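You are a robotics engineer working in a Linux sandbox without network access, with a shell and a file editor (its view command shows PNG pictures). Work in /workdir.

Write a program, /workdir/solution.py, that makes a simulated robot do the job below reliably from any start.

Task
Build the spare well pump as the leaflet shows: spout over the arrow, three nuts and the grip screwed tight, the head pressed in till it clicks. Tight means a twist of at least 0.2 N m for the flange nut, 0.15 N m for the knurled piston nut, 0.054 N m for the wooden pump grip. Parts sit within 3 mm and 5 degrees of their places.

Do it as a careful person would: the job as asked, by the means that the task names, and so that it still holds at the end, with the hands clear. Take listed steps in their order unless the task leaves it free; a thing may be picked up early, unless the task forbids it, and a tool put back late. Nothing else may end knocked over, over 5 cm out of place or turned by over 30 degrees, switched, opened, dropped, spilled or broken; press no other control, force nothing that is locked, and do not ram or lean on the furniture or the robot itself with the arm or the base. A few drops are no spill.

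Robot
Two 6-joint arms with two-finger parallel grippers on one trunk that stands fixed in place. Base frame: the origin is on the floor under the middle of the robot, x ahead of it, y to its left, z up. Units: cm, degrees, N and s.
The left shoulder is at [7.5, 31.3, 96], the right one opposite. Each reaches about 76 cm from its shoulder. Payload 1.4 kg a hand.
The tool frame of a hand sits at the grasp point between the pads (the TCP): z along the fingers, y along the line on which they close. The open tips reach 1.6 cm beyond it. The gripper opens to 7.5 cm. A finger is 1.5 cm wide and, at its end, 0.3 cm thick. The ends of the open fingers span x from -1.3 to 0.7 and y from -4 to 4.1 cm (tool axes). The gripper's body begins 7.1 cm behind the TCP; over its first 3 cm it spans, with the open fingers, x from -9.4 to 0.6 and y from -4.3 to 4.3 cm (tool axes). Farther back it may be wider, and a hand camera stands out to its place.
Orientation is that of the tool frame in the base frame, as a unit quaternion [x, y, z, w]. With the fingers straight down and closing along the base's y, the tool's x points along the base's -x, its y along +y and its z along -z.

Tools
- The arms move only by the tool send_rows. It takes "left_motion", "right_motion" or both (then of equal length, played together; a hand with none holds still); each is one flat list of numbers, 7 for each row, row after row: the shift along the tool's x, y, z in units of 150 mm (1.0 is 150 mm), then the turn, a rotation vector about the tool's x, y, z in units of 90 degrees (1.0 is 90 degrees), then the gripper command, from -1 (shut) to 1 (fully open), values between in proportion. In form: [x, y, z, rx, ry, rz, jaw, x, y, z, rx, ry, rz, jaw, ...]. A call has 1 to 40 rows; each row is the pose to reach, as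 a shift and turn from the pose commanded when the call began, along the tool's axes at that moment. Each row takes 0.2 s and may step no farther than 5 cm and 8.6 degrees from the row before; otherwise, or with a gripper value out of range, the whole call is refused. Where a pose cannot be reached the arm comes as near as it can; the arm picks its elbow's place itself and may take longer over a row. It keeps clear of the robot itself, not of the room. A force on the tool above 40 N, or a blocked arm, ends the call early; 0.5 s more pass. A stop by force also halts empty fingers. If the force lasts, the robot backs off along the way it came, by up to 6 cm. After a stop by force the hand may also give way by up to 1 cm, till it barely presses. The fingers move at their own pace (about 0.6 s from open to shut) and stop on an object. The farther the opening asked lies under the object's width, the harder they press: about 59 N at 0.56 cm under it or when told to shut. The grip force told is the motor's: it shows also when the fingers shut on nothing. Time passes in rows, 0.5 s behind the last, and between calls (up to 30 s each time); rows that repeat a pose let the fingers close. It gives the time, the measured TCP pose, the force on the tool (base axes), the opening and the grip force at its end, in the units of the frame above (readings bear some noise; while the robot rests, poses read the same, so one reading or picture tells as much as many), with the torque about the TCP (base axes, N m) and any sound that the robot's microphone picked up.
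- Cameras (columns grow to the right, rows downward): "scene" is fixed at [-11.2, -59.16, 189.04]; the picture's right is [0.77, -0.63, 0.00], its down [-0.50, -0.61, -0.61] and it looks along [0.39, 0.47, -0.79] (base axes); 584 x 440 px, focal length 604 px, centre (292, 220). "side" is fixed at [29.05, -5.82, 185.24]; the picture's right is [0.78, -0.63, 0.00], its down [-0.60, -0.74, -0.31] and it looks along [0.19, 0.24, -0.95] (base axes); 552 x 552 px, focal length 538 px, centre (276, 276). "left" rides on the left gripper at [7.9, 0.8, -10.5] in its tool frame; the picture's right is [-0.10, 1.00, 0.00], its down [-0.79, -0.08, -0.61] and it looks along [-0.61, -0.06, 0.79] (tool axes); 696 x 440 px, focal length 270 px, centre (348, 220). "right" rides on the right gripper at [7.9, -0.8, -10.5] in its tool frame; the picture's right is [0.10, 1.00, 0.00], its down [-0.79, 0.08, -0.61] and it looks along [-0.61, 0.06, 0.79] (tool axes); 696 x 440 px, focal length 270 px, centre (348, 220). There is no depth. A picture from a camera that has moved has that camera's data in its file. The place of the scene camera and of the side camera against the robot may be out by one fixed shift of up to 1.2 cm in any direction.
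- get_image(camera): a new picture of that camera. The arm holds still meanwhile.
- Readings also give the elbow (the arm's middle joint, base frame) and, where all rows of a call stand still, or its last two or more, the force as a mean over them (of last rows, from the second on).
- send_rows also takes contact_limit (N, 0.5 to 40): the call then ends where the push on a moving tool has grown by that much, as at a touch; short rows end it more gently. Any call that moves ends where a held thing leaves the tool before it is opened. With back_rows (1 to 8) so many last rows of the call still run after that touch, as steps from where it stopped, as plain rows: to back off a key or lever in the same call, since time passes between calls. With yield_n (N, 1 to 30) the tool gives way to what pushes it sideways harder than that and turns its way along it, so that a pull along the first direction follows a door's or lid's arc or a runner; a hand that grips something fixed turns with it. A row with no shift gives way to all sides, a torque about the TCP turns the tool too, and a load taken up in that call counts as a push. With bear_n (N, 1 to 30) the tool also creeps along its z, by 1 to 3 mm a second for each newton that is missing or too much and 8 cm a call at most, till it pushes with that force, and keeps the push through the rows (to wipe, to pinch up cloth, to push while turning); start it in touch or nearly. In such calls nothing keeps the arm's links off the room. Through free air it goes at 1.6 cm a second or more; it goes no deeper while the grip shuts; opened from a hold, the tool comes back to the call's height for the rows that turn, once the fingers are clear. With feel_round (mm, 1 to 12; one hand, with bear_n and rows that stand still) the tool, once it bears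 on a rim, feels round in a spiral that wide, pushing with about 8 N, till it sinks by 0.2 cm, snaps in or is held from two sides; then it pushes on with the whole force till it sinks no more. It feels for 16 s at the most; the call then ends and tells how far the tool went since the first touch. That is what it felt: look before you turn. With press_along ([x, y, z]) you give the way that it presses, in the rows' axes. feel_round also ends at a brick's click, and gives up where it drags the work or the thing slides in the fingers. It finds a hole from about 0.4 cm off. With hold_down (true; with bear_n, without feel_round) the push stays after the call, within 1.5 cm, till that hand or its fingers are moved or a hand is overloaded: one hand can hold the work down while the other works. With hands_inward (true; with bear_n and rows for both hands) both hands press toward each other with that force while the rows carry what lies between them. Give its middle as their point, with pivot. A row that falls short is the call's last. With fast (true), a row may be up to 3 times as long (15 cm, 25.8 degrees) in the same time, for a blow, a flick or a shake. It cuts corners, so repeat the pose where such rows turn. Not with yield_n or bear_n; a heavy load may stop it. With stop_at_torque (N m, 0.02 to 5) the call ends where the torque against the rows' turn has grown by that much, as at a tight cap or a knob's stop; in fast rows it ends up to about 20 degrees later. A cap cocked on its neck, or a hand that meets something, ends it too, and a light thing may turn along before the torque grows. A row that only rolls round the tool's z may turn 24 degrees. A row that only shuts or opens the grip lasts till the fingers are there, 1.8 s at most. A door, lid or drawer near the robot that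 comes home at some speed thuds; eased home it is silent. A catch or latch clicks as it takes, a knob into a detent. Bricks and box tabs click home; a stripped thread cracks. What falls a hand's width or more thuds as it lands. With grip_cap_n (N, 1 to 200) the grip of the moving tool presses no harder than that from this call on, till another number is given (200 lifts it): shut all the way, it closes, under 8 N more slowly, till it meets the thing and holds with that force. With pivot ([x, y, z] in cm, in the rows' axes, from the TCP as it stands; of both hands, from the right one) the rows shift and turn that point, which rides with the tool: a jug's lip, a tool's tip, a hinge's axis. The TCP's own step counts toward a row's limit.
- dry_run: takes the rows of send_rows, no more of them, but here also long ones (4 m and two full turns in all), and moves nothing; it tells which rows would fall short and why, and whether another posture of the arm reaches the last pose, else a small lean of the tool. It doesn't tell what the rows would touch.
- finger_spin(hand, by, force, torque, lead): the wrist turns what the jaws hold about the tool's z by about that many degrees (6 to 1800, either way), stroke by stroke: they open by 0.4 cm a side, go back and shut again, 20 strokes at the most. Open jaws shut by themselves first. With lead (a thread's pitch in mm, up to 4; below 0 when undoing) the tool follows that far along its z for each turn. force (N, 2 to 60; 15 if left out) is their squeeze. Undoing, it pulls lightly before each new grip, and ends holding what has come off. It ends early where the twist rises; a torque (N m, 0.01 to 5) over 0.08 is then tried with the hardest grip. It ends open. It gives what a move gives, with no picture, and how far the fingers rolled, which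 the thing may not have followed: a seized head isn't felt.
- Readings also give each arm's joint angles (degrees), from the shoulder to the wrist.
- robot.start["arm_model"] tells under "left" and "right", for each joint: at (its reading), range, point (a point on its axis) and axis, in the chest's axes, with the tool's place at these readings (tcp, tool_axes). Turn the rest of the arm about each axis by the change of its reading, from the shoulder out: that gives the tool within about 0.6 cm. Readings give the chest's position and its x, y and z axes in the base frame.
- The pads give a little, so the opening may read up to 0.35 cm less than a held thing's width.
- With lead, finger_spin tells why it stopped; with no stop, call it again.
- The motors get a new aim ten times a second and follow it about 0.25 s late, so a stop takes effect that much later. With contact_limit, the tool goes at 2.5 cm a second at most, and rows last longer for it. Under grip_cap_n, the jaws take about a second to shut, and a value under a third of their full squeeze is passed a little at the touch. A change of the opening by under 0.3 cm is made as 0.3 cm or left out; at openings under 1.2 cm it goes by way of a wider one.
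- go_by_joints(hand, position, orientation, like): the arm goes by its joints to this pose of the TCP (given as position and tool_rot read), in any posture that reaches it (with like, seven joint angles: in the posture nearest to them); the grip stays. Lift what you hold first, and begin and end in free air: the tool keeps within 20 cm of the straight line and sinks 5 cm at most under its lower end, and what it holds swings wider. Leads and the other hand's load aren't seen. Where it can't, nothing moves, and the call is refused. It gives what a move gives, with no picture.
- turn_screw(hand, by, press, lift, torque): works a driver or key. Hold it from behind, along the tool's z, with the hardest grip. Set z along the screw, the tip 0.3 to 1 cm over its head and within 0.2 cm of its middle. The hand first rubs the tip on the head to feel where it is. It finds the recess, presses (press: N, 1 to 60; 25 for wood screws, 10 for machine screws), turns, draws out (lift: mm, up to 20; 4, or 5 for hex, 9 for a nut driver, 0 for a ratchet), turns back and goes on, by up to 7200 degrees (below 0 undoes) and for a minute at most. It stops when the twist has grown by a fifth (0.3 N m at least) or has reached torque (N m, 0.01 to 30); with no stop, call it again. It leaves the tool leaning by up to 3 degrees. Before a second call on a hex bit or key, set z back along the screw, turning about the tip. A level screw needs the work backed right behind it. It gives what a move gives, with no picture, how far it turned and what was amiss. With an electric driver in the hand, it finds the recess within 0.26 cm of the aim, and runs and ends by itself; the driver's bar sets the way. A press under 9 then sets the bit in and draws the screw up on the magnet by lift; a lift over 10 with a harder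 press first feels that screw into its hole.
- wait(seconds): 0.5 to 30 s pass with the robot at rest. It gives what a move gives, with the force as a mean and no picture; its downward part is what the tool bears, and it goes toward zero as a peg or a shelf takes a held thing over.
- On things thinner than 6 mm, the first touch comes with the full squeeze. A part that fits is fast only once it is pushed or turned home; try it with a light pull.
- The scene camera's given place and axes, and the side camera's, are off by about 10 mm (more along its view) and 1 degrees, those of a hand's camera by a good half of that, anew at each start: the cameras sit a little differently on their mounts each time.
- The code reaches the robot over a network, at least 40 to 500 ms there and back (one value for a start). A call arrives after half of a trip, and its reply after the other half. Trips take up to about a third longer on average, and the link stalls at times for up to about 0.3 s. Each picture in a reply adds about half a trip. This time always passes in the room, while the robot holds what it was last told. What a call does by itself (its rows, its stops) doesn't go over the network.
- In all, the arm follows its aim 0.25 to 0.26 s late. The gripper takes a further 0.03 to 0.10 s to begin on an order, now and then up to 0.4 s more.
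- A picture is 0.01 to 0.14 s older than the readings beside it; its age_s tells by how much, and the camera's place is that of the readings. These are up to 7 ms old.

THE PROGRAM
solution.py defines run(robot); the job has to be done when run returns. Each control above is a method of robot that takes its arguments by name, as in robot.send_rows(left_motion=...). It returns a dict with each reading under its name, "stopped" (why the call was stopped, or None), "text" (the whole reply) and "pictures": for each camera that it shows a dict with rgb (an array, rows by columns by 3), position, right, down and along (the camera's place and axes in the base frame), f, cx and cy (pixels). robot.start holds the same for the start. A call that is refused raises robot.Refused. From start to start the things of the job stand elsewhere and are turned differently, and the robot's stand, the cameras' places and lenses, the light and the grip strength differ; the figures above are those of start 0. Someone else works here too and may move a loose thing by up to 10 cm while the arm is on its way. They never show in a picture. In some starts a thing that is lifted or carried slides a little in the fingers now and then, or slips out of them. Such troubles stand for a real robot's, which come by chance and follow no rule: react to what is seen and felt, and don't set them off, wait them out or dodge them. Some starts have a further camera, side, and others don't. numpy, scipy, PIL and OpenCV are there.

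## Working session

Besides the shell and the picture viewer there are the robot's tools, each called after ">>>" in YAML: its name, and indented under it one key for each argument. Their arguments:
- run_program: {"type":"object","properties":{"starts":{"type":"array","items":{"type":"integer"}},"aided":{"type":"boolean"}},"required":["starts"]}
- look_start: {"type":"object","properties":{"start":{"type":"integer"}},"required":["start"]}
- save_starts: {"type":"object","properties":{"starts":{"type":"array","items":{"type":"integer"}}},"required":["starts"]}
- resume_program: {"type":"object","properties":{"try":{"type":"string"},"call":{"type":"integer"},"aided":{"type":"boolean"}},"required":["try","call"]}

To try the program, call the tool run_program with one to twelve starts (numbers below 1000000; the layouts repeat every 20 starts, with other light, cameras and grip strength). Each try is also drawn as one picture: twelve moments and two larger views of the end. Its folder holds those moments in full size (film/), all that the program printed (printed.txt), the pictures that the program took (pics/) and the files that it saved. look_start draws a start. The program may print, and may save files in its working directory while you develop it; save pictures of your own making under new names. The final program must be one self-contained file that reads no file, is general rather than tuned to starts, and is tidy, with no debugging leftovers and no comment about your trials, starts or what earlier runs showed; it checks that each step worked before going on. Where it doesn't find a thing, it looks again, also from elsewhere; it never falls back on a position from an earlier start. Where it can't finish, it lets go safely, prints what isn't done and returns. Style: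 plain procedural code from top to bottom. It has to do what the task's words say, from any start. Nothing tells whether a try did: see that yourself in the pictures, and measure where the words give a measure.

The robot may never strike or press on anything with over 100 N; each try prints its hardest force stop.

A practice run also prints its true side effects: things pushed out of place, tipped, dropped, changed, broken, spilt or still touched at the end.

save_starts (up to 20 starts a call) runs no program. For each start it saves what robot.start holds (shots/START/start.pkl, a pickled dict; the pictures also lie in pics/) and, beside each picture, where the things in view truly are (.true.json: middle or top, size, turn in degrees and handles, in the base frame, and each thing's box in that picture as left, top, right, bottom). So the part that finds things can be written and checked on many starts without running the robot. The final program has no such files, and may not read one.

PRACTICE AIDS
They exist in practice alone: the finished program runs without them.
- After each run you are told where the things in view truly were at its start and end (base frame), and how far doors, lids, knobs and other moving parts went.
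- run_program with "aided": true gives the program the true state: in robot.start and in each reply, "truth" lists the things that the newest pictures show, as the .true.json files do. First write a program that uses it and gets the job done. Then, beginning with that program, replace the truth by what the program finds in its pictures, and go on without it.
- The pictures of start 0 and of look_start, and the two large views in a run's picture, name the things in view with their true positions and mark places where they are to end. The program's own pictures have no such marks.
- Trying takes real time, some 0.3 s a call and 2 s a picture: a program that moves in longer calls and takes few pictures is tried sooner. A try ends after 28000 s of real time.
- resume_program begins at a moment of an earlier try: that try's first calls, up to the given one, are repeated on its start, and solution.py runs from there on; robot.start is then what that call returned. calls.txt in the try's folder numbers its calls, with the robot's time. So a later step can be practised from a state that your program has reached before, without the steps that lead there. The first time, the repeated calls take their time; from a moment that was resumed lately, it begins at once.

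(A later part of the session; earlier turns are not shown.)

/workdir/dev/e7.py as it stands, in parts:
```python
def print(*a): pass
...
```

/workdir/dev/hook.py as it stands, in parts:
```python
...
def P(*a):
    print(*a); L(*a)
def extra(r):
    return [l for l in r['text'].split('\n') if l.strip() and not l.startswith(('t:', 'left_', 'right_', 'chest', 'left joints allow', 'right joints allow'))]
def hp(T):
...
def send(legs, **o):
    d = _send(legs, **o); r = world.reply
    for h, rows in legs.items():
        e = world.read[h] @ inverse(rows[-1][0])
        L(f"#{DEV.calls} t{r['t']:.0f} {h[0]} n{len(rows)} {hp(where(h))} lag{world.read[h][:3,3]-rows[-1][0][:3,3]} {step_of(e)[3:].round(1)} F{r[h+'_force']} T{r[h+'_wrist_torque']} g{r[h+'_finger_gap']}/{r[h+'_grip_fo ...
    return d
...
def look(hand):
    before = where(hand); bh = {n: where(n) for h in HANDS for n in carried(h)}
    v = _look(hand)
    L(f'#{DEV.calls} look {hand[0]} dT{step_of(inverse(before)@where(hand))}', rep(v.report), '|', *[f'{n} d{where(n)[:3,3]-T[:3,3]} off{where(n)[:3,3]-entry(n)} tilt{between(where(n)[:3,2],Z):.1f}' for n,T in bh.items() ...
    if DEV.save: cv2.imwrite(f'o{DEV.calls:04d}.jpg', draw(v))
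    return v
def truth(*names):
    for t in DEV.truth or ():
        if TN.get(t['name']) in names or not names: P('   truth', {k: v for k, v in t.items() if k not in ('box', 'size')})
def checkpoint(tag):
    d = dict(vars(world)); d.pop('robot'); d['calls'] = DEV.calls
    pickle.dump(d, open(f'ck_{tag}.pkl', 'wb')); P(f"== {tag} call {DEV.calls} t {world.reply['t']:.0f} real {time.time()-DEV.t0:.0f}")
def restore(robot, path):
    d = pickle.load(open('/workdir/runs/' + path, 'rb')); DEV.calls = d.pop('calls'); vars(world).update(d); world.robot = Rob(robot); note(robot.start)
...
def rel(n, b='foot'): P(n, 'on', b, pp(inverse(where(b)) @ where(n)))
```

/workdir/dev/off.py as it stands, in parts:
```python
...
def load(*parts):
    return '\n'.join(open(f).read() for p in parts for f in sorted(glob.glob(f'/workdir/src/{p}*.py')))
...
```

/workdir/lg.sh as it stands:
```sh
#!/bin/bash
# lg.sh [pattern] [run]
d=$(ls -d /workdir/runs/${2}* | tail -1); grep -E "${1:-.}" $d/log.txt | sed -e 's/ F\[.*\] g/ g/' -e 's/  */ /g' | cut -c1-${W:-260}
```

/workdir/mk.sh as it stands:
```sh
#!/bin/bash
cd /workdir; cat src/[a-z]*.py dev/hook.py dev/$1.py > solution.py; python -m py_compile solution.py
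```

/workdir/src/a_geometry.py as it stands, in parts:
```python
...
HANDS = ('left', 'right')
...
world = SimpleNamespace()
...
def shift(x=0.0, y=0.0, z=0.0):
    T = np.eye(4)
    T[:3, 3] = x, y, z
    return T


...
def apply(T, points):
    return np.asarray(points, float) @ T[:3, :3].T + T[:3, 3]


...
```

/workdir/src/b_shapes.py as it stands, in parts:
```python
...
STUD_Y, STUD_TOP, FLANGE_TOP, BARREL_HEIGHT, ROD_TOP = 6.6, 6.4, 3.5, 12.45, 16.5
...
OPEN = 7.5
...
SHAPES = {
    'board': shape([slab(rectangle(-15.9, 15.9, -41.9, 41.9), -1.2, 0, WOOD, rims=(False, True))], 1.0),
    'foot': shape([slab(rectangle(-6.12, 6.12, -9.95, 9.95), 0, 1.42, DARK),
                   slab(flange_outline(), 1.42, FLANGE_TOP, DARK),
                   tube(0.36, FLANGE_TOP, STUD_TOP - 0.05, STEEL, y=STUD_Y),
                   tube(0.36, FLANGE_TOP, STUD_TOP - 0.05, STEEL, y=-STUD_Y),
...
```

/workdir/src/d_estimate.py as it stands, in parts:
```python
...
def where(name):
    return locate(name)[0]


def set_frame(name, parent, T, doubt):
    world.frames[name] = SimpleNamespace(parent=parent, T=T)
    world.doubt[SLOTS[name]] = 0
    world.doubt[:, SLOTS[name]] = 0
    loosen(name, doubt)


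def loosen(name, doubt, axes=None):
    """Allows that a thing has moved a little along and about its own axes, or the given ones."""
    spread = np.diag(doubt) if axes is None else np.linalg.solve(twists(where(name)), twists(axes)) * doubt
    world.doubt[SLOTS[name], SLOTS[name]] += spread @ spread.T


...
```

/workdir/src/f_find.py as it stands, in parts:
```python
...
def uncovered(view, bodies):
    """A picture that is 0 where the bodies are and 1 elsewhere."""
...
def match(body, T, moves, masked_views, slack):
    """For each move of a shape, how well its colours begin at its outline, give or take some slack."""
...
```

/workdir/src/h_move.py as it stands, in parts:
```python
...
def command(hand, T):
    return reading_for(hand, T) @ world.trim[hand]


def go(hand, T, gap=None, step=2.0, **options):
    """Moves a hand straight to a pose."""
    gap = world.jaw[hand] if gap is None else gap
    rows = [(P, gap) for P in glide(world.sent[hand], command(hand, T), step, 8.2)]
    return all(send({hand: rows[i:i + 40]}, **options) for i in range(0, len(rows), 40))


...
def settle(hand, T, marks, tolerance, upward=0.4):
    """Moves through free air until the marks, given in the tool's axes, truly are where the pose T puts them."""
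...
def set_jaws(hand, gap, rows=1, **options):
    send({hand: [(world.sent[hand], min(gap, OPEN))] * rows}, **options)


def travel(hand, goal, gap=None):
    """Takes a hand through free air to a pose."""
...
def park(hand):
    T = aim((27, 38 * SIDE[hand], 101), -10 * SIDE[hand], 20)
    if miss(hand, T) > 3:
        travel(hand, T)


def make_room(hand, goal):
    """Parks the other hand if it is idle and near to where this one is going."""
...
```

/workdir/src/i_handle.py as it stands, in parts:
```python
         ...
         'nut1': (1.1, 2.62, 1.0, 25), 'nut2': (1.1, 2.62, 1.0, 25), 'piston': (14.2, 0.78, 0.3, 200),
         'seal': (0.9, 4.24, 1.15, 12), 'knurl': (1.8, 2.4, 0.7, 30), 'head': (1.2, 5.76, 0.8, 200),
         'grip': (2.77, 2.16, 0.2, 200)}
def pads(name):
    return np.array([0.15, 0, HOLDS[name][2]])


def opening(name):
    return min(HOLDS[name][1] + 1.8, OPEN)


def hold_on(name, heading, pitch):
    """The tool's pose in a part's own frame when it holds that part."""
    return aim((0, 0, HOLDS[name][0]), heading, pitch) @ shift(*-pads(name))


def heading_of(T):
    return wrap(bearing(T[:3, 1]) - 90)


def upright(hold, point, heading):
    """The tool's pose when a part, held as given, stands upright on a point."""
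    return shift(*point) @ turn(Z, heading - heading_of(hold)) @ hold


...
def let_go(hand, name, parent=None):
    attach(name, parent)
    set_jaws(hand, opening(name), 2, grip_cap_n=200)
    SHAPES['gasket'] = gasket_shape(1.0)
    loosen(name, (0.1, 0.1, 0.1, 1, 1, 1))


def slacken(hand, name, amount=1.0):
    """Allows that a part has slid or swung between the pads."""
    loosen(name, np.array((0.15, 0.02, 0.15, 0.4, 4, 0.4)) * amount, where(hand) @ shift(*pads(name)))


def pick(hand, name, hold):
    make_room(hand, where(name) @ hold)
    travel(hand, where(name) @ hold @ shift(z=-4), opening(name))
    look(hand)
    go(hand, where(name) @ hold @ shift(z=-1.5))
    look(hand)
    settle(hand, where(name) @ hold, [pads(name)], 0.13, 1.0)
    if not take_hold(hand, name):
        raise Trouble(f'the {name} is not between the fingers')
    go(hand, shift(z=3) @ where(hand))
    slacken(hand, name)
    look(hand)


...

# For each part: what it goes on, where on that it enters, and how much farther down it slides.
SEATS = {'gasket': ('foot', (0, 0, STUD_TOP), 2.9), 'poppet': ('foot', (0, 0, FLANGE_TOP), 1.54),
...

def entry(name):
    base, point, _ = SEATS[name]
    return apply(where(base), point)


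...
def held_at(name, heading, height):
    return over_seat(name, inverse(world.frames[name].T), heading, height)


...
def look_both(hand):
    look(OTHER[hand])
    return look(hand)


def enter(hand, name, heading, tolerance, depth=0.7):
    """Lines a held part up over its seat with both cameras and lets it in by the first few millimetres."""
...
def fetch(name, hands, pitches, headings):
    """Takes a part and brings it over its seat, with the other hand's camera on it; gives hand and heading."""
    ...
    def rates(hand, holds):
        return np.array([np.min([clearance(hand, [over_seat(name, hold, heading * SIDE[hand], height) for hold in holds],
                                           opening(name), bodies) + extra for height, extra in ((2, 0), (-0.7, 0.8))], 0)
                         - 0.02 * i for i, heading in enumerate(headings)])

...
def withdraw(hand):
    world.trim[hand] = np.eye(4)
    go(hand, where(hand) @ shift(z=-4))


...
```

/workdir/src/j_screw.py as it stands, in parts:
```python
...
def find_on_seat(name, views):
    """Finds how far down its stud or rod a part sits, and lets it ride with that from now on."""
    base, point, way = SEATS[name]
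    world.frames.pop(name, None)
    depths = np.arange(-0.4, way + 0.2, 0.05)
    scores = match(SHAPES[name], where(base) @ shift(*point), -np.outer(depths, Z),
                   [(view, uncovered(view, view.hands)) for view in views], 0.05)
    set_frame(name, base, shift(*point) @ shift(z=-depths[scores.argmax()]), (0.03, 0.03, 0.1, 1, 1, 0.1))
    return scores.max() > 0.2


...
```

>>> resume_program:
  try: "027_start1"
  call: 208
  aided: true

```text
start 1: the program ran to its end; ended at 345 s after 41 calls; force stops 0; side effects: none; picture: runs/030_start1/film.png
truly, at the start (base frame, cm): pump foot middle [53.6, 2.0, 76.4], turned -90.0 degrees; rubber gasket middle [37.0, 31.0, 74.1], turned -90.0 degrees; brass poppet middle [46.6, 19.7, 74.8], turned -60.0 degrees; pump barrel middle [50.4, 31.0, 79.4], turned -90.0 degrees; pump piston middle [43.6, -35.5, 81.4], turned 82.0 degrees; leather seal middle [61.3, -24.3, 73.9], turned -168.0 degrees; flange nut middle [43.6, 12.4, 74.0], turned -70.0 degrees; flange nut middle [36.2, 2.9, 74.0], turned 74.0 degrees; knurled piston nut middle [41.3, -11.0, 74.5], turned 5.0 degrees; pump head middle [51.0, -32.0, 74.6], turned -90.0 degrees; wooden pump grip middle [38.0, -30.0, 75.1], turned -90.0 degrees; pump board middle [47.0, 2.0, 73.2], turned -90.0 degrees
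truly, at the end (base frame, cm): pump foot middle [53.7, 2.0, 76.4], turned -90.0 degrees; rubber gasket middle [53.1, 1.9, 76.9], turned 90.0 degrees; pump barrel middle [50.4, 1.9, 83.3], turned -91.0 degrees; pump piston middle [52.8, 1.9, 87.5], turned 89.0 degrees; leather seal middle [61.3, -24.3, 73.9], turned -168.0 degrees; flange nut middle [53.1, 8.6, 78.7], turned 158.0 degrees; flange nut middle [36.2, 2.9, 74.0], turned 74.0 degrees; knurled piston nut middle [41.3, -11.0, 74.5], turned 5.0 degrees; pump head middle [51.0, -32.0, 74.6], turned -90.0 degrees; wooden pump grip middle [38.0, -30.0, 75.1], turned -90.0 degrees; pump board middle [47.0, 2.0, 73.2], turned -90.0 degrees; pump leaflet middle [73.8, 4.5, 85.3], turned -89.0 degrees
== pistonin call 243 t 340 real 57
piston on foot (0.29 0.16 15.64 tilt0.8@-140 yaw-175.0)
   truth {'name': 'pump piston', 'centre': [52.8, 1.9, 87.5], 'yaw': 89.0, 'tilt': 0, 'foot_top_z': [79.3, 95.8]}
piston on foot (0.29 0.16 15.64 tilt0.8@-140 yaw-175.0)
   truth {'name': 'pump piston', 'centre': [52.8, 1.9, 87.5], 'yaw': 89.0, 'tilt': 0, 'foot_top_z': [79.3, 95.8]}
== piston call 249 t 344 real 65
```

```bash
cd /workdir; W=230 ./lg.sh . | tail -34; python dev/mont.py - p214 -n 1 -s 1; cp v/a.png v/b.png; python dev/mont.py - 241 243 245 246 -s 0.5
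```

```text
#222 look r dT[ 0.05 0.1 0.01 -0.16 0.06 0.12] boar:210/100 head:174/97 foot:626/77 barr:298/81 pist:440/96 nut2:183/88 knur:193/99 seal:136/81 righ:228/34/t45! | piston d[ 0.15 0.34 -0.09] off[ -9.73 -37.18 -13.85] tilt1.1
#223 t325 r n11 (51.57 0.28 108.61 h44.7 p57.2 r0.2) lag[-0.44 -0.26 -0.53] [-0.7 1.4 -0.2] g0.74/57.0 ['stops so far: 1, the hardest at 42 N']
#224 t326 r n2 (53.47 1.86 105.23 h44.8 p56.9 r0.3) lag[-0.55 -0.16 -0.75] [-0.9 1.4 -0.2] g0.74/56.8 ['stops so far: 1, the hardest at 42 N']
#225 t328 l n10 (46.73 8.20 95.47 h-39.9 p65.1 r0.4) lag[-0.28 0.04 -0.08] [ 0.3 -0.4 0.1] g7.47/0.0 ['stops so far: 1, the hardest at 42 N']
#226 look l dT[ 0.03 0.04 -0.01 -0.01 0.04 0.29] boar:211/97 head:273/98 grip:127/81 barr:607/82 pist:420/87 left:264/94 | piston d[-0.4 -0.47 0.06] off[-1.37 -0.89 1.28] tilt3.5
#227 look r dT[ 0.15 -0.07 0.02 0.12 0.28 -0.27] boar:169/100 pist:454/92 righ:225/49/t81! | piston d[ 0.1 -0.11 -0. ] off[-1.26 -1. 1.28] tilt3.5
#228 t330 r n1 (53.91 2.11 103.88 h44.6 p59.5 r0.2) lag[-0.18 0. -0.29] [-0.4 0.5 -0.4] g0.74/57.1 ['stops so far: 1, the hardest at 42 N']
#229 t331 r n1 (53.97 1.97 103.93 h45.1 p59.4 r0.4) lag[-0.32 -0.13 -0.52] [-0.6 1.2 -0.3] g0.74/56.7 ['stops so far: 1, the hardest at 42 N']
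#230 t332 r n1 (54.01 2.07 103.89 h45.0 p59.5 r0.3) lag[-0.42 -0.16 -0.81] [-0.9 1.7 -0.3] g0.74/56.6 ['stops so far: 1, the hardest at 42 N']
#231 t333 r n1 (54.15 2.04 104.09 h45.1 p60.0 r0.1) lag[-0.39 -0.23 -0.88] [-1. 1.7 -0.2] g0.74/56.3 ['stops so far: 1, the hardest at 42 N']
#232 t334 r n1 (54.15 2.04 104.08 h45.1 p60.0 r0.1) lag[-0.38 -0.26 -0.93] [-1.1 1.7 -0.2] g0.74/57.0 ['stops so far: 1, the hardest at 42 N']
#233 t334 r n1 (54.16 2.05 104.13 h45.1 p60.0 r0.1) lag[-0.37 -0.28 -0.93] [-1.2 1.8 -0.1] g0.74/56.8 ['stops so far: 1, the hardest at 42 N']
#234 t335 r n1 (54.16 2.05 104.14 h45.1 p60.0 r0.1) lag[-0.36 -0.31 -0.95] [-1.2 1.8 -0.1] g0.74/57.4 ['stops so far: 1, the hardest at 42 N']
#235 t336 r n1 (54.23 2.14 104.36 h45.1 p60.1 r0.2) lag[-0.29 -0.25 -0.75] [-1.2 1.9 -0.1] g0.74/56.9 ['stops so far: 1, the hardest at 42 N']
#236 look l dT[-0. 0. 0. -0. -0.01 -0.02] boar:197/100 head:275/97 grip:99/84 barr:504/77 pist:417/76 left:264/94 | piston d[ 0.01 -0.01 0.02] off[0.07 0. 0.53] tilt0.2
#237 look r dT[-0.01 0.09 0. -0.22 -0.01 0.07] boar:83/100 pist:448/94 righ:225/38/t84! | piston d[-0.11 0.1 0.01] off[-0.04 0.11 0.54] tilt0.3
#238 t337 r n1 (54.13 2.11 104.12 h45.1 p60.0 r0.2) lag[-0.34 -0.27 -0.92] [-1.2 2. -0. ] g0.74/57.0 ['stops so far: 1, the hardest at 42 N']
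#239 look l dT[ 0. 0. -0. -0. -0. -0.01] boar:197/100 head:275/97 grip:99/79 barr:479/75 pist:421/79 left:264/97 | piston d[ 0.01 -0.01 0.03] off[-0.05 -0.04 0.31] tilt0.3
#240 look r dT[ 0.02 0. 0. -0.02 0.04 -0.09] boar:104/100 pist:454/98 righ:225/43/t86! | piston d[-0.01 -0.01 -0.02] off[-0.06 -0.05 0.29] tilt0.3
#241 t340 r n8 (54.23 2.06 103.24 h45.1 p60.2 r0.1) lag[-0.24 -0.32 -0.74] [-1.2 1.9 -0.1] g0.74/56.9 ['stops so far: 1, the hardest at 42 N']
#242 look l dT[ 0. 0. 0. -0. -0.01 -0. ] boar:197/100 head:275/98 grip:99/75 barr:473/77 pist:359/84 left:264/94 | piston d[-0.12 -0.1 -0.07] off[-0.03 -0.16 -0.65] tilt1.1
#243 look r dT[ 0.03 0.06 0. -0.14 0.05 0. ] boar:126/100 pist:449/95 righ:225/37/t87! | piston d[-0.06 0.05 0.01] off[-0.09 -0.11 -0.65] tilt1.1
== pistonin call 243 t 340 real 57
#244 t342 r n2 (54.33 2.21 103.59 h45.1 p61.3 r0.0) lag[-0.1 -0.2 -0.37] [-0.5 1. -0.1] g2.54/0.0 {'grip_cap_n': 200} ['stops so far: 1, the hardest at 42 N']
#245 look l dT[ 0. 0. 0. -0. -0.01 -0. ] boar:197/100 head:275/98 grip:99/77 barr:473/77 left:264/97 pist:408/62/t1! |
#246 look r dT[-0.04 -0.01 -0. 0.02 -0.07 0.01] boar:71/100 righ:128/100 pist:532/49/t100! |
piston on foot (0.29 0.16 15.64 tilt0.8@-140 yaw-175.0)
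 truth {'name': 'pump piston', 'centre': [52.8, 1.9, 87.5], 'yaw': 89.0, 'tilt': 0, 'foot_top_z': [79.3, 95.8]}
#247 t344 r n3 (52.04 -0.27 105.61 h44.8 p61.7 r0.0) lag[0.16 0.01 0.07] [ 0.2 -0.2 -0.2] g2.54/0.1 ['stops so far: 1, the hardest at 42 N']
#248 look l dT[ 0. 0. 0. -0. -0. -0.] boar:197/100 head:275/98 grip:99/75 barr:473/78 left:264/96 pist:417/46/t0! |
#249 look r dT[ 0.02 0.01 0. -0.04 0.03 -0. ] righ:128/96 pist:460/45/t100! |
piston on foot (0.29 0.16 15.64 tilt0.8@-140 yaw-175.0)
 truth {'name': 'pump piston', 'centre': [52.8, 1.9, 87.5], 'yaw': 89.0, 'tilt': 0, 'foot_top_z': [79.3, 95.8]}
== piston call 249 t 344 real 65Traceback (most recent call last):
  File "/workdir/dev/mont.py", line 14, in <module>
    f=fs[calls.index(int(k[1:]))-len(calls)]; im=cv2.imread(f)
         ~~~~~~~~~~~^^^^^^^^^^^^
ValueError: 214 is not in list
[ WARN:0@0.007] global loadsave.cpp:275 findDecoder imread_('/workdir/runs/030_start1/o0241.jpg'): can't open/read file: check file path/integrity
Traceback (most recent call last):
  File "/workdir/dev/mont.py", line 19, in <module>
    im=cv2.resize(im,None,fx=sc,fy=sc,interpolation=cv2.INTER_AREA if sc<1 else cv2.INTER_CUBIC)
cv2.error: OpenCV(4.12.0) /io/opencv/modules/imgproc/src/resize.cpp:4208: error: (-215:Assertion failed) !ssize.empty() in function 'resize'
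```

View /workdir/v/a.png

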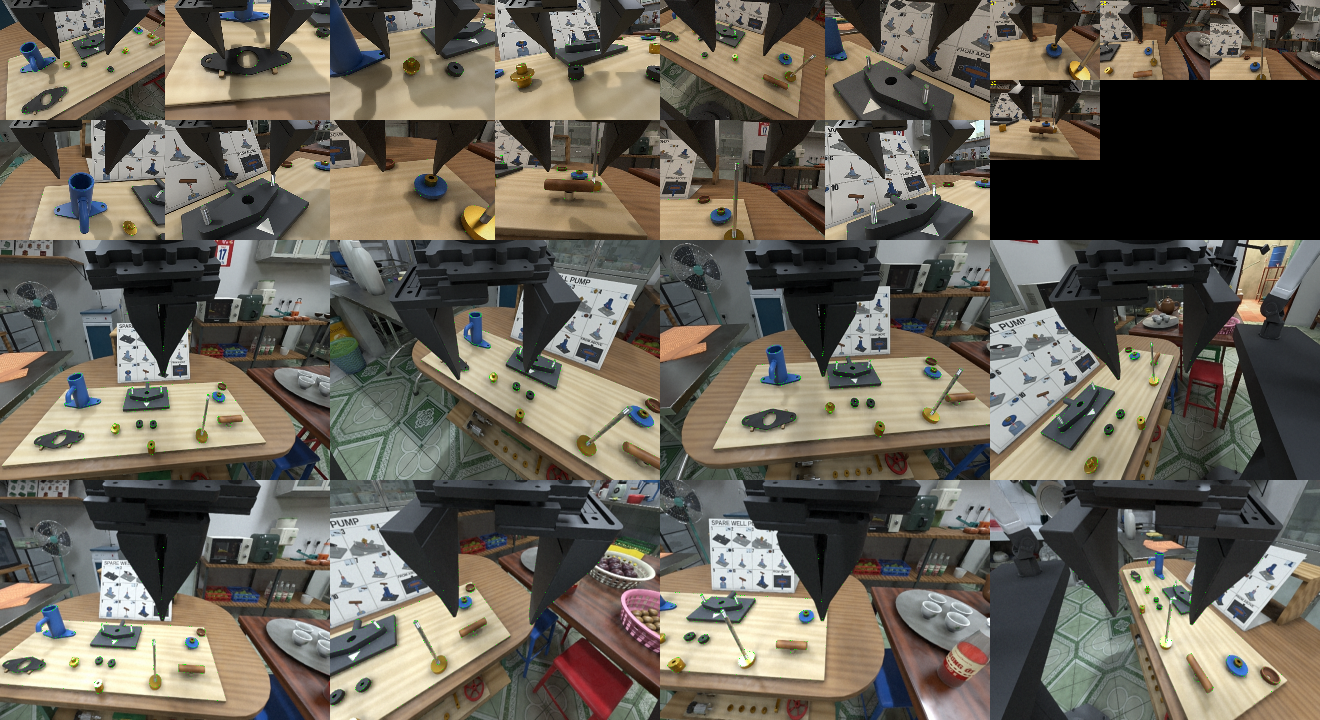

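```bash
cd /workdir && ls runs/030_start1/o*; f=$(ls runs/030_start1/o*|head -1); n=${f: -8:4}; python dev/mont.py - p$((10#$n)) -n 1 -s 0.9; cp v/a.png v/b.png; python dev/mont.py - 239 240 245 246 -s 0.5
```

```text
runs/030_start1/o0212.jpg
runs/030_start1/o0215.jpg
runs/030_start1/o0217.jpg
runs/030_start1/o0222.jpg
runs/030_start1/o0226.jpg
runs/030_start1/o0227.jpg
runs/030_start1/o0236.jpg
runs/030_start1/o0237.jpg
runs/030_start1/o0239.jpg
runs/030_start1/o0240.jpg
runs/030_start1/o0242.jpg
runs/030_start1/o0243.jpg
runs/030_start1/o0245.jpg
runs/030_start1/o0246.jpg
runs/030_start1/o0248.jpg
runs/030_start1/o0249.jpg
```

View /workdir/v/b.png

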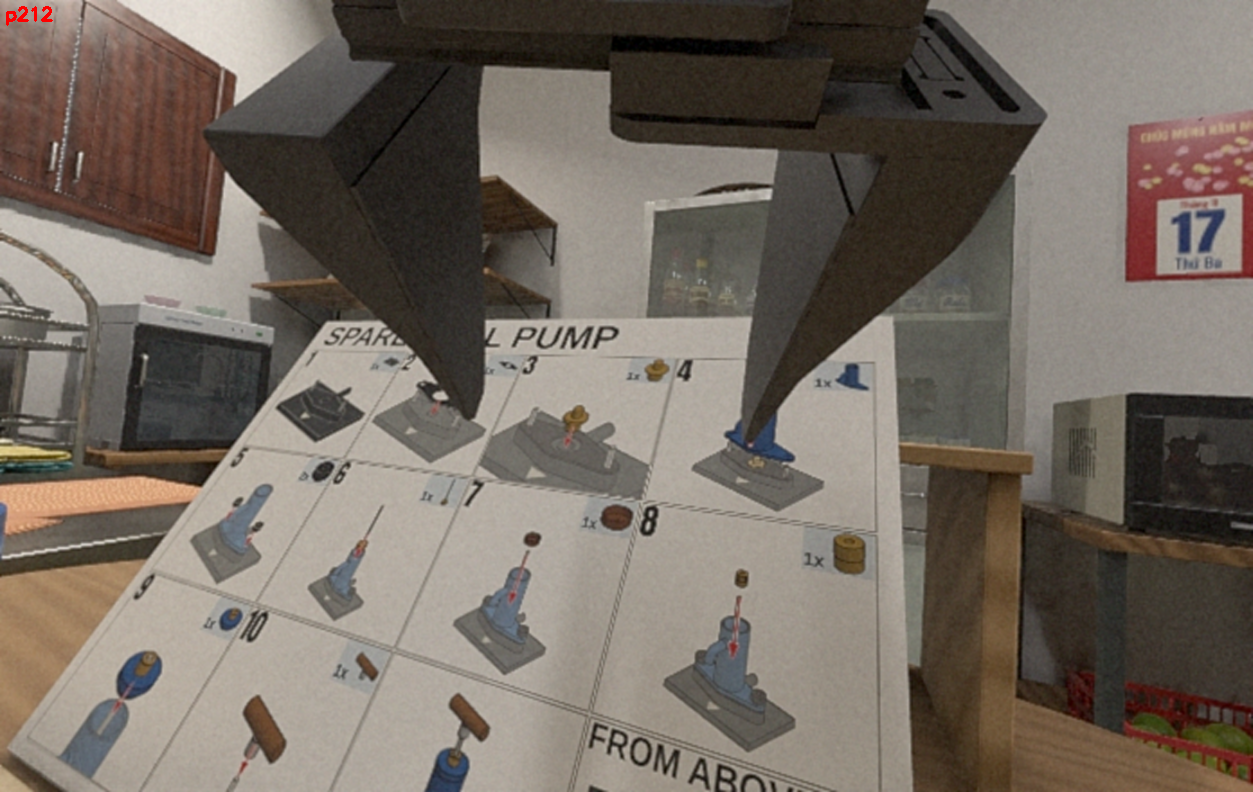

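View /workdir/v/a.png

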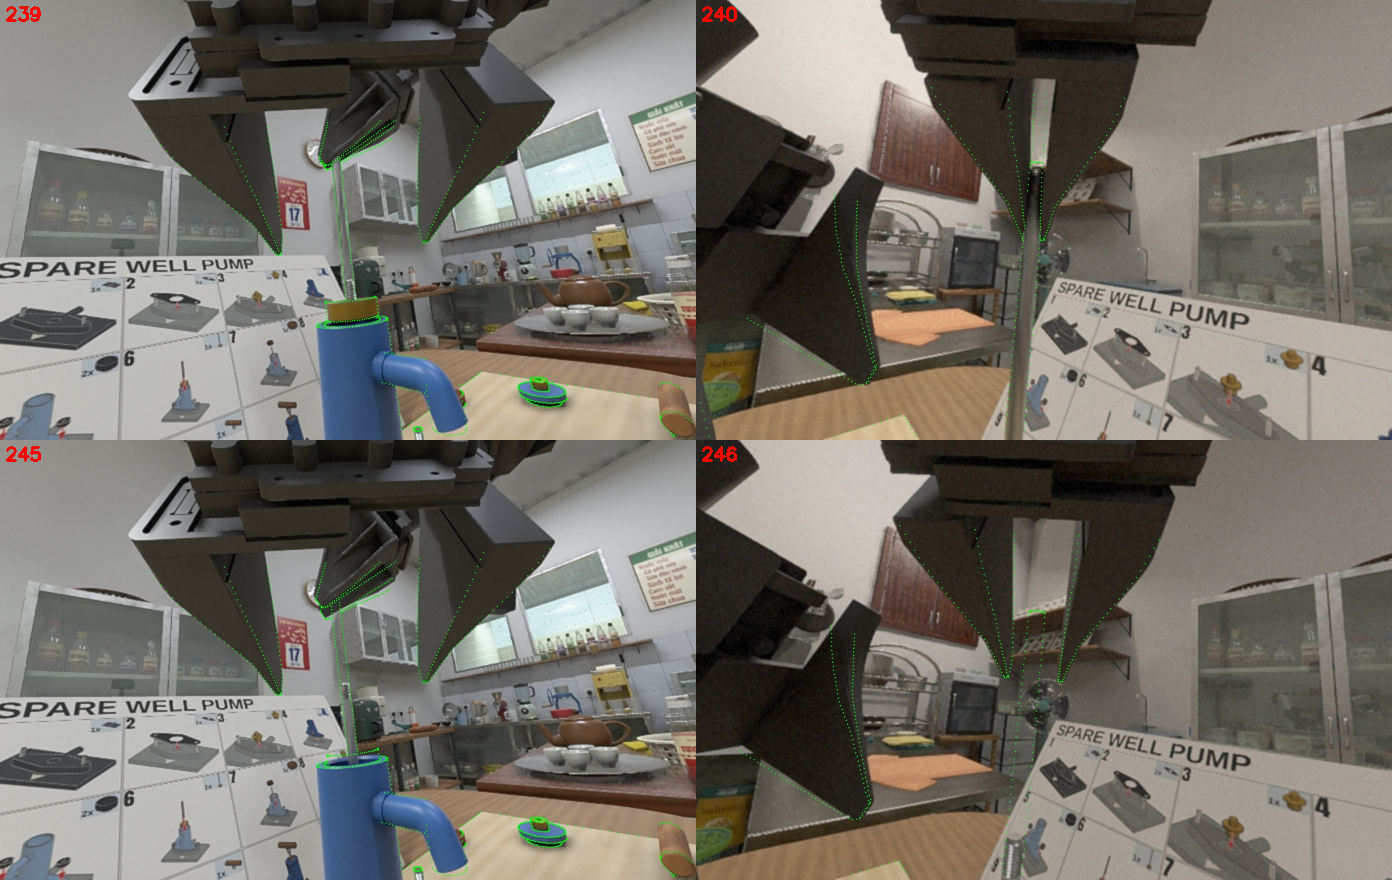

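```bash
cd /workdir && ls runs/009_start20 runs/015_start3 | head -30; grep -h -o "g0[.0-9]*/[0-9.]*" runs/015_start3/log.txt | head -4; python - <<'E'
import pickle,glob
for d in sorted(glob.glob('runs/009_*')+glob.glob('runs/007_*')+glob.glob('runs/008_*')):
    for f in glob.glob(d+'/*.pkl')[:1]:
        x=pickle.load(open(f,'rb'))
        def walk(o,acc):
            if isinstance(o,dict):
                for k,v in o.items():
                    if isinstance(k,str) and k.endswith('grip_force'): acc.append(v)
                    else: walk(v,acc)
            elif isinstance(o,(list,tuple)):
                for v in o: walk(v,acc)
            return acc
        a=walk(x,[]); print(d,f.split('/')[-1],max(a) if a else None)
E
```

```text
runs/009_start20:
calls.txt
film
film.png
log.pkl
pics
printed.txt
solution.py

runs/015_start3:
calls.txt
film
film.png
log.txt
pics
printed.txt
solution.py
runs/007_start1 log.pkl 43.8
runs/007_start12 log.pkl 39.0
runs/007_start7 log.pkl 37.9
runs/008_start0 log.pkl 45.1
runs/009_start20 log.pkl 45.5
runs/009_start22 log.pkl 39.8
runs/009_start23 log.pkl 42.7
runs/009_start26 log.pkl 38.0
runs/009_start27 log.pkl 38.6
runs/009_start29 log.pkl 38.6
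runs/009_start30 log.pkl 38.1
runs/009_start33 log.pkl 41.5
runs/009_start34 log.pkl 42.0
runs/009_start35 log.pkl 46.1
runs/009_start37 log.pkl 41.6
runs/009_start39 log.pkl 41.3
```

```bash
cd /workdir && cat > dev/x3.py <<'E'
def run(robot):
    restore(robot,'027_start1/ck_a.pkl'); world.sent=dict(world.read)
    go('left', shift(z=2)@where('left')@shift(z=-4),OPEN)
    park('left')
    hand='right'; hold=hold_on('piston',0,60); pt=entry('nut2')-(14.2+0.4)*Z
    job=SimpleNamespace(hold=hold,point=pt)
    T=upright(hold,pt,55)
    travel(hand,T@shift(z=-4),3.0); look(hand); go(hand,T@shift(z=-1.5)); look(hand); settle(hand,T,[(0,0,0)],0.1)
    for gap in (2.0,0.0):
        set_jaws(hand,gap,2); a=55
        for b in (35,65,35,65,35,55):
            rows=[(command(hand, upright(hold,pt,c)),gap) for c in np.linspace(a,b,12)[1:]]
            send({hand:rows}); a=b; r=world.reply
            t1=r['right_wrist_torque']; h1=heading_of(where(hand)); r=world.robot.wait(seconds=1.0)
            P(gap,b,t1,round(h1-b,2),r['right_wrist_torque'],r['right_finger_gap'],r['right_grip_force'])
    for tq in (0.15,0.2,0.25,0.3,0.4):
      for gap in (2.0,0.0):
        set_jaws(hand,2.0); go(hand,upright(hold,pt,65)); set_jaws(hand,gap,2)
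        rows=[(command(hand, upright(hold,pt,c)),gap) for c in np.linspace(65,40,26)[1:]]
        ok=send({hand:rows},stop_at_torque=tq); P(tq,gap,ok,round(heading_of(where(hand))))
E
./mk.sh x3
```

```text
(no output)
```

>>> resume_program:
  try: "027_start1"
  call: 208

```text
start 1: the program ran to its end; ended at 475 s after 77 calls; force stops 0; side effects: spare pump foot is still touched; picture: runs/031_start1/film.png
truly, at the start (base frame, cm): pump foot middle [53.6, 2.0, 76.4], turned -90.0 degrees; rubber gasket middle [37.0, 31.0, 74.1], turned -90.0 degrees; brass poppet middle [46.6, 19.7, 74.8], turned -60.0 degrees; pump barrel middle [50.4, 31.0, 79.4], turned -90.0 degrees; pump piston middle [43.6, -35.5, 81.4], turned 82.0 degrees; leather seal middle [61.3, -24.3, 73.9], turned -168.0 degrees; flange nut middle [43.6, 12.4, 74.0], turned -70.0 degrees; flange nut middle [36.2, 2.9, 74.0], turned 74.0 degrees; knurled piston nut middle [41.3, -11.0, 74.5], turned 5.0 degrees; pump head middle [51.0, -32.0, 74.6], turned -90.0 degrees; wooden pump grip middle [38.0, -30.0, 75.1], turned -90.0 degrees; pump board middle [47.0, 2.0, 73.2], turned -90.0 degrees
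truly, at the end (base frame, cm): pump foot middle [53.7, 2.0, 76.4], turned -90.0 degrees; rubber gasket middle [53.1, 1.9, 76.9], turned 90.0 degrees; pump barrel middle [50.4, 2.0, 83.3], turned -91.0 degrees; pump piston middle [43.6, -35.5, 81.4], turned 82.0 degrees; leather seal middle [61.3, -24.3, 73.9], turned -168.0 degrees; flange nut middle [53.1, 8.6, 78.7], turned 158.0 degrees; knurled piston nut middle [41.4, -11.0, 74.5], turned 5.0 degrees; pump head middle [51.0, -32.0, 74.6], turned -90.0 degrees; wooden pump grip middle [38.0, -30.0, 75.1], turned -90.0 degrees; pump board middle [47.1, 2.0, 73.2], turned -90.0 degrees; pump leaflet middle [73.8, 4.5, 85.3], turned -89.0 degrees
2.0 35 [-0.04, 0.06, 0.03] 0.15 [0.03, 0.02, 0.01] 2.02 0.1
2.0 65 [-0.01, -0.01, -0.06] -0.55 [0.0, -0.03, -0.02] 2.02 0.1
2.0 35 [0.0, 0.0, 0.01] 0.05 [-0.02, 0.03, 0.02] 2.02 0.1
2.0 65 [-0.04, 0.05, -0.06] -0.44 [0.02, 0.01, -0.03] 2.02 0.1
2.0 35 [0.04, -0.04, 0.06] 0.16 [0.01, -0.01, 0.02] 2.02 0.1
2.0 55 [0.03, -0.01, -0.05] -0.37 [0.0, -0.01, -0.03] 2.02 0.0
0.0 35 [0.02, -0.14, 0.16] 1.01 [0.06, -0.06, 0.19] 0.73 57.0
0.0 65 [0.09, 0.05, 0.06] -0.32 [-0.04, 0.0, 0.0] 0.73 57.4
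0.0 35 [-0.03, 0.05, 0.16] 1.06 [0.04, 0.09, 0.17] 0.73 56.7
0.0 65 [0.06, -0.05, -0.11] -0.69 [-0.05, -0.05, -0.05] 0.72 57.2
0.0 35 [-0.09, 0.01, 0.13] 1.17 [0.02, 0.01, 0.21] 0.73 57.7
0.0 55 [-0.04, 0.11, -0.27] -0.9 [-0.04, 0.09, -0.15] 0.73 56.7
0.15 2.0 True 40
0.15 0.0 False 42
0.2 2.0 True 40
0.2 0.0 True 41
0.25 2.0 True 40
0.25 0.0 True 41
0.3 2.0 True 40
0.3 0.0 True 41
0.4 2.0 True 40
0.4 0.0 True 41
```

```bash
cd /workdir && python - <<'E'
p='src/i_handle.py'; s=open(p).read()
a=s.index("# For each part: what it goes on"); b=s.index("def entry(name)")
s=s[:a]+'''# For each part: what it goes on, where on that it enters, how far the hand lowers it, and how far down it ends.
SEATS = {'gasket': ('foot', (0, 0, STUD_TOP), 2.9, 2.9), 'poppet': ('foot', (0, 0, FLANGE_TOP), 1.54, 1.54),
         'barrel': ('foot', (0, 0, STUD_TOP), 2.6, 2.6), 'nut1': ('foot', (0, -STUD_Y, STUD_TOP), 0.8, 1.8),
         'nut2': ('foot', (0, STUD_Y, STUD_TOP), 0.8, 1.8), 'piston': ('barrel', (0, 0, BARREL_HEIGHT), 10.0, 10.2),
         'seal': ('piston', (0, 0, ROD_TOP), 6.7, 15.1), 'knurl': ('piston', (0, 0, ROD_TOP), 6.6, 14.8),
         'head': ('piston', (0, 0, ROD_TOP), 6.7, 7.1), 'grip': ('piston', (0, 0, ROD_TOP), 0.6, 1.3)}


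'''+s[b:]
s=s.replace("""    base, point, _ = SEATS[name]
    return apply(where(base), point)
""","""    return apply(where(SEATS[name][0]), SEATS[name][1])


def seat(name, depth, doubt):
    \"\"\"Enters a part as sitting at some depth on its seat.\"\"\"
    base, point = SEATS[name][:2]
    set_frame(name, base, shift(*point) @ shift(z=-depth), doubt)
""")
s=s.replace("'seal': (0.9, 4.24, 1.15, 12)","'seal': (1.25, 4.24, 1.15, 15)")
s=s.replace("for height, extra in ((2, 0), (-0.7, 0.8))], 0)","for height, extra in ((2, 0), (-SEATS[name][2], 0.8))], 0)")
s=s.replace('''def pick(hand, name, hold):
    make_room(hand, where(name) @ hold)
    travel(hand, where(name) @ hold @ shift(z=-4), opening(name))
    look(hand)
    go(hand, where(name) @ hold @ shift(z=-1.5))
    look(hand)
    settle(hand, where(name) @ hold, [pads(name)], 0.13, 1.0)
''','''def reach(hand, name, hold, gap):
    """Brings the open fingers round a part, looking on the way."""
    travel(hand, where(name) @ hold @ shift(z=-4), gap)
    look(hand)
    go(hand, where(name) @ hold @ shift(z=-1.5))
    look(hand)
    settle(hand, where(name) @ hold, [pads(name)], 0.13, 1.0)


def pick(hand, name, hold):
    make_room(hand, where(name) @ hold)
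    reach(hand, name, hold, opening(name))
''')
open(p,'w').write(s)
p='src/j_screw.py'; s=open(p).read()
a=s.index("    base, point, way = SEATS[name]"); b=s.index("    return scores.max()")
s=s[:a]+'''    base, point, _, end = SEATS[name]
    depths = np.arange(end - 2.2, end + 0.3, 0.05)
    scores = match(SHAPES[name], where(base) @ shift(*point), -np.outer(depths, Z),
                   [(view, uncovered(view, view.hands)) for view in views], 0.05)
    seat(name, depths[scores.argmax()], (0.03, 0.03, 0.1, 1, 1, 0.1))
'''+s[b:]
open(p,'w').write(s)
p='dev/hook.py'; s=open(p).read()
s=s.replace("'right joints allow'))]","'right joints allow', 'stops so far', 'stopped in'))]")
open(p,'w').write(s)
E
cat > dev/x3.py <<'E'
def run(robot):
    restore(robot,'030_start1/ck_pistonin.pkl')
    name,hand,heading='piston','right',45
    go(hand, held_at(name, heading, -SEATS[name][2]), step=0.6)
    let_go(hand,name,'foot'); seat(name,10.2,(0.15,0.15,0.05,0.5,0.5,0.1))
    withdraw(hand); look_both(hand); rel(name,'barrel'); truth('piston')
    checkpoint('piston')
    for name,pitches in (('seal',(45,35,55)),('knurl',(50,40,55))):
        hand,heading=fetch(name,HANDS,pitches,(-45,-30,-60))
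        enter(hand,name,heading,0.07)
        checkpoint(name+'in')
        go(hand, held_at(name, heading, -SEATS[name][2]+0.8), step=0.4); slacken(hand,name); loosen('piston',(0.1,0.1,0,0.2,0.2,0)); look_both(hand); rel(name,'barrel')
        go(hand, held_at(name, heading, -SEATS[name][2]), step=0.2); slacken(hand,name); look_both(hand); rel(name,'barrel')
        let_go(hand,name,'foot'); seat(name,SEATS[name][3],(0.05,0.05,0.3,1,1,0.1)); world.covered.add(name)
        withdraw(hand); loosen('piston',(0.1,0.1,0,0.2,0.2,0)); look_both(hand); rel('piston','barrel'); truth('piston',name)
        checkpoint(name)
E
./mk.sh x3
```

```text
(no output)
```

>>> resume_program:
  try: "030_start1"
  call: 243
  aided: true

```text
start 1: the program crashed; ended at 399 s after 53 calls; force stops 0; side effects: none; picture: runs/032_start1/film.png
truly, at the start (base frame, cm): pump foot middle [53.6, 2.0, 76.4], turned -90.0 degrees; rubber gasket middle [37.0, 31.0, 74.1], turned -90.0 degrees; brass poppet middle [46.6, 19.7, 74.8], turned -60.0 degrees; pump barrel middle [50.4, 31.0, 79.4], turned -90.0 degrees; pump piston middle [43.6, -35.5, 81.4], turned 82.0 degrees; leather seal middle [61.3, -24.3, 73.9], turned -168.0 degrees; flange nut middle [43.6, 12.4, 74.0], turned -70.0 degrees; flange nut middle [36.2, 2.9, 74.0], turned 74.0 degrees; knurled piston nut middle [41.3, -11.0, 74.5], turned 5.0 degrees; pump head middle [51.0, -32.0, 74.6], turned -90.0 degrees; wooden pump grip middle [38.0, -30.0, 75.1], turned -90.0 degrees; pump board middle [47.0, 2.0, 73.2], turned -90.0 degrees
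truly, at the end (base frame, cm): pump foot middle [53.7, 2.0, 76.4], turned -90.0 degrees; rubber gasket middle [53.1, 1.9, 76.9], turned 90.0 degrees; pump barrel middle [50.4, 1.9, 83.3], turned -91.0 degrees; pump piston middle [52.9, 1.8, 87.5], turned 89.0 degrees; leather seal middle [53.0, 1.9, 81.4], turned -157.0 degrees; flange nut middle [53.1, 8.6, 78.7], turned 158.0 degrees; flange nut middle [36.2, 2.9, 74.0], turned 74.0 degrees; knurled piston nut middle [35.2, -11.3, 74.5], turned 15.0 degrees; pump head middle [51.0, -32.0, 74.6], turned -90.0 degrees; wooden pump grip middle [38.0, -30.0, 75.1], turned -90.0 degrees; pump board middle [47.0, 2.0, 73.2], turned -90.0 degrees; pump leaflet middle [73.8, 4.5, 85.3], turned -89.0 degrees
piston on barrel (-0.02 0.15 2.22 tilt0.1@95 yaw0.0)
   truth {'name': 'pump piston', 'centre': [52.9, 1.8, 87.5], 'yaw': 89.0, 'tilt': 0, 'foot_top_z': [79.3, 95.8]}
== piston call 248 t 347 real 63
== sealin call 274 t 372 real 100
seal on barrel (-0.09 0.21 12.84 tilt0.7@65 yaw-177.2)
seal on barrel (-0.27 0.10 12.52 tilt4.5@-138 yaw-177.5)
piston on barrel (-0.01 0.16 2.21 tilt0.2@-143 yaw0.0)
   truth {'name': 'pump piston', 'centre': [52.9, 1.8, 87.5], 'yaw': 89.0, 'tilt': 0, 'foot_top_z': [79.3, 95.8]}
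   truth {'name': 'leather seal', 'centre': [53.0, 1.9, 81.4], 'yaw': -157.0, 'tilt': 0, 'foot_top_z': [80.7, 82.1]}
== seal call 284 t 382 real 127
Traceback (most recent call last):
  File "solution.py", line 1402, in run
    hand,heading=fetch(name,HANDS,pitches,(-45,-30,-60))
                 ~~~~~^^^^^^^^^^^^^^^^^^^^^^^^^^^^^^^^^^
  File "solution.py", line 1262, in fetch
    travel(hand, held_at(name, heading, 2))
    ~~~~~~^^^^^^^^^^^^^^^^^^^^^^^^^^^^^^^^^
  File "solution.py", line 974, in travel
    raise Trouble(f'the {hand} hand was stopped on its way')
<run_path>.Trouble: the right hand was stopped on its way
```

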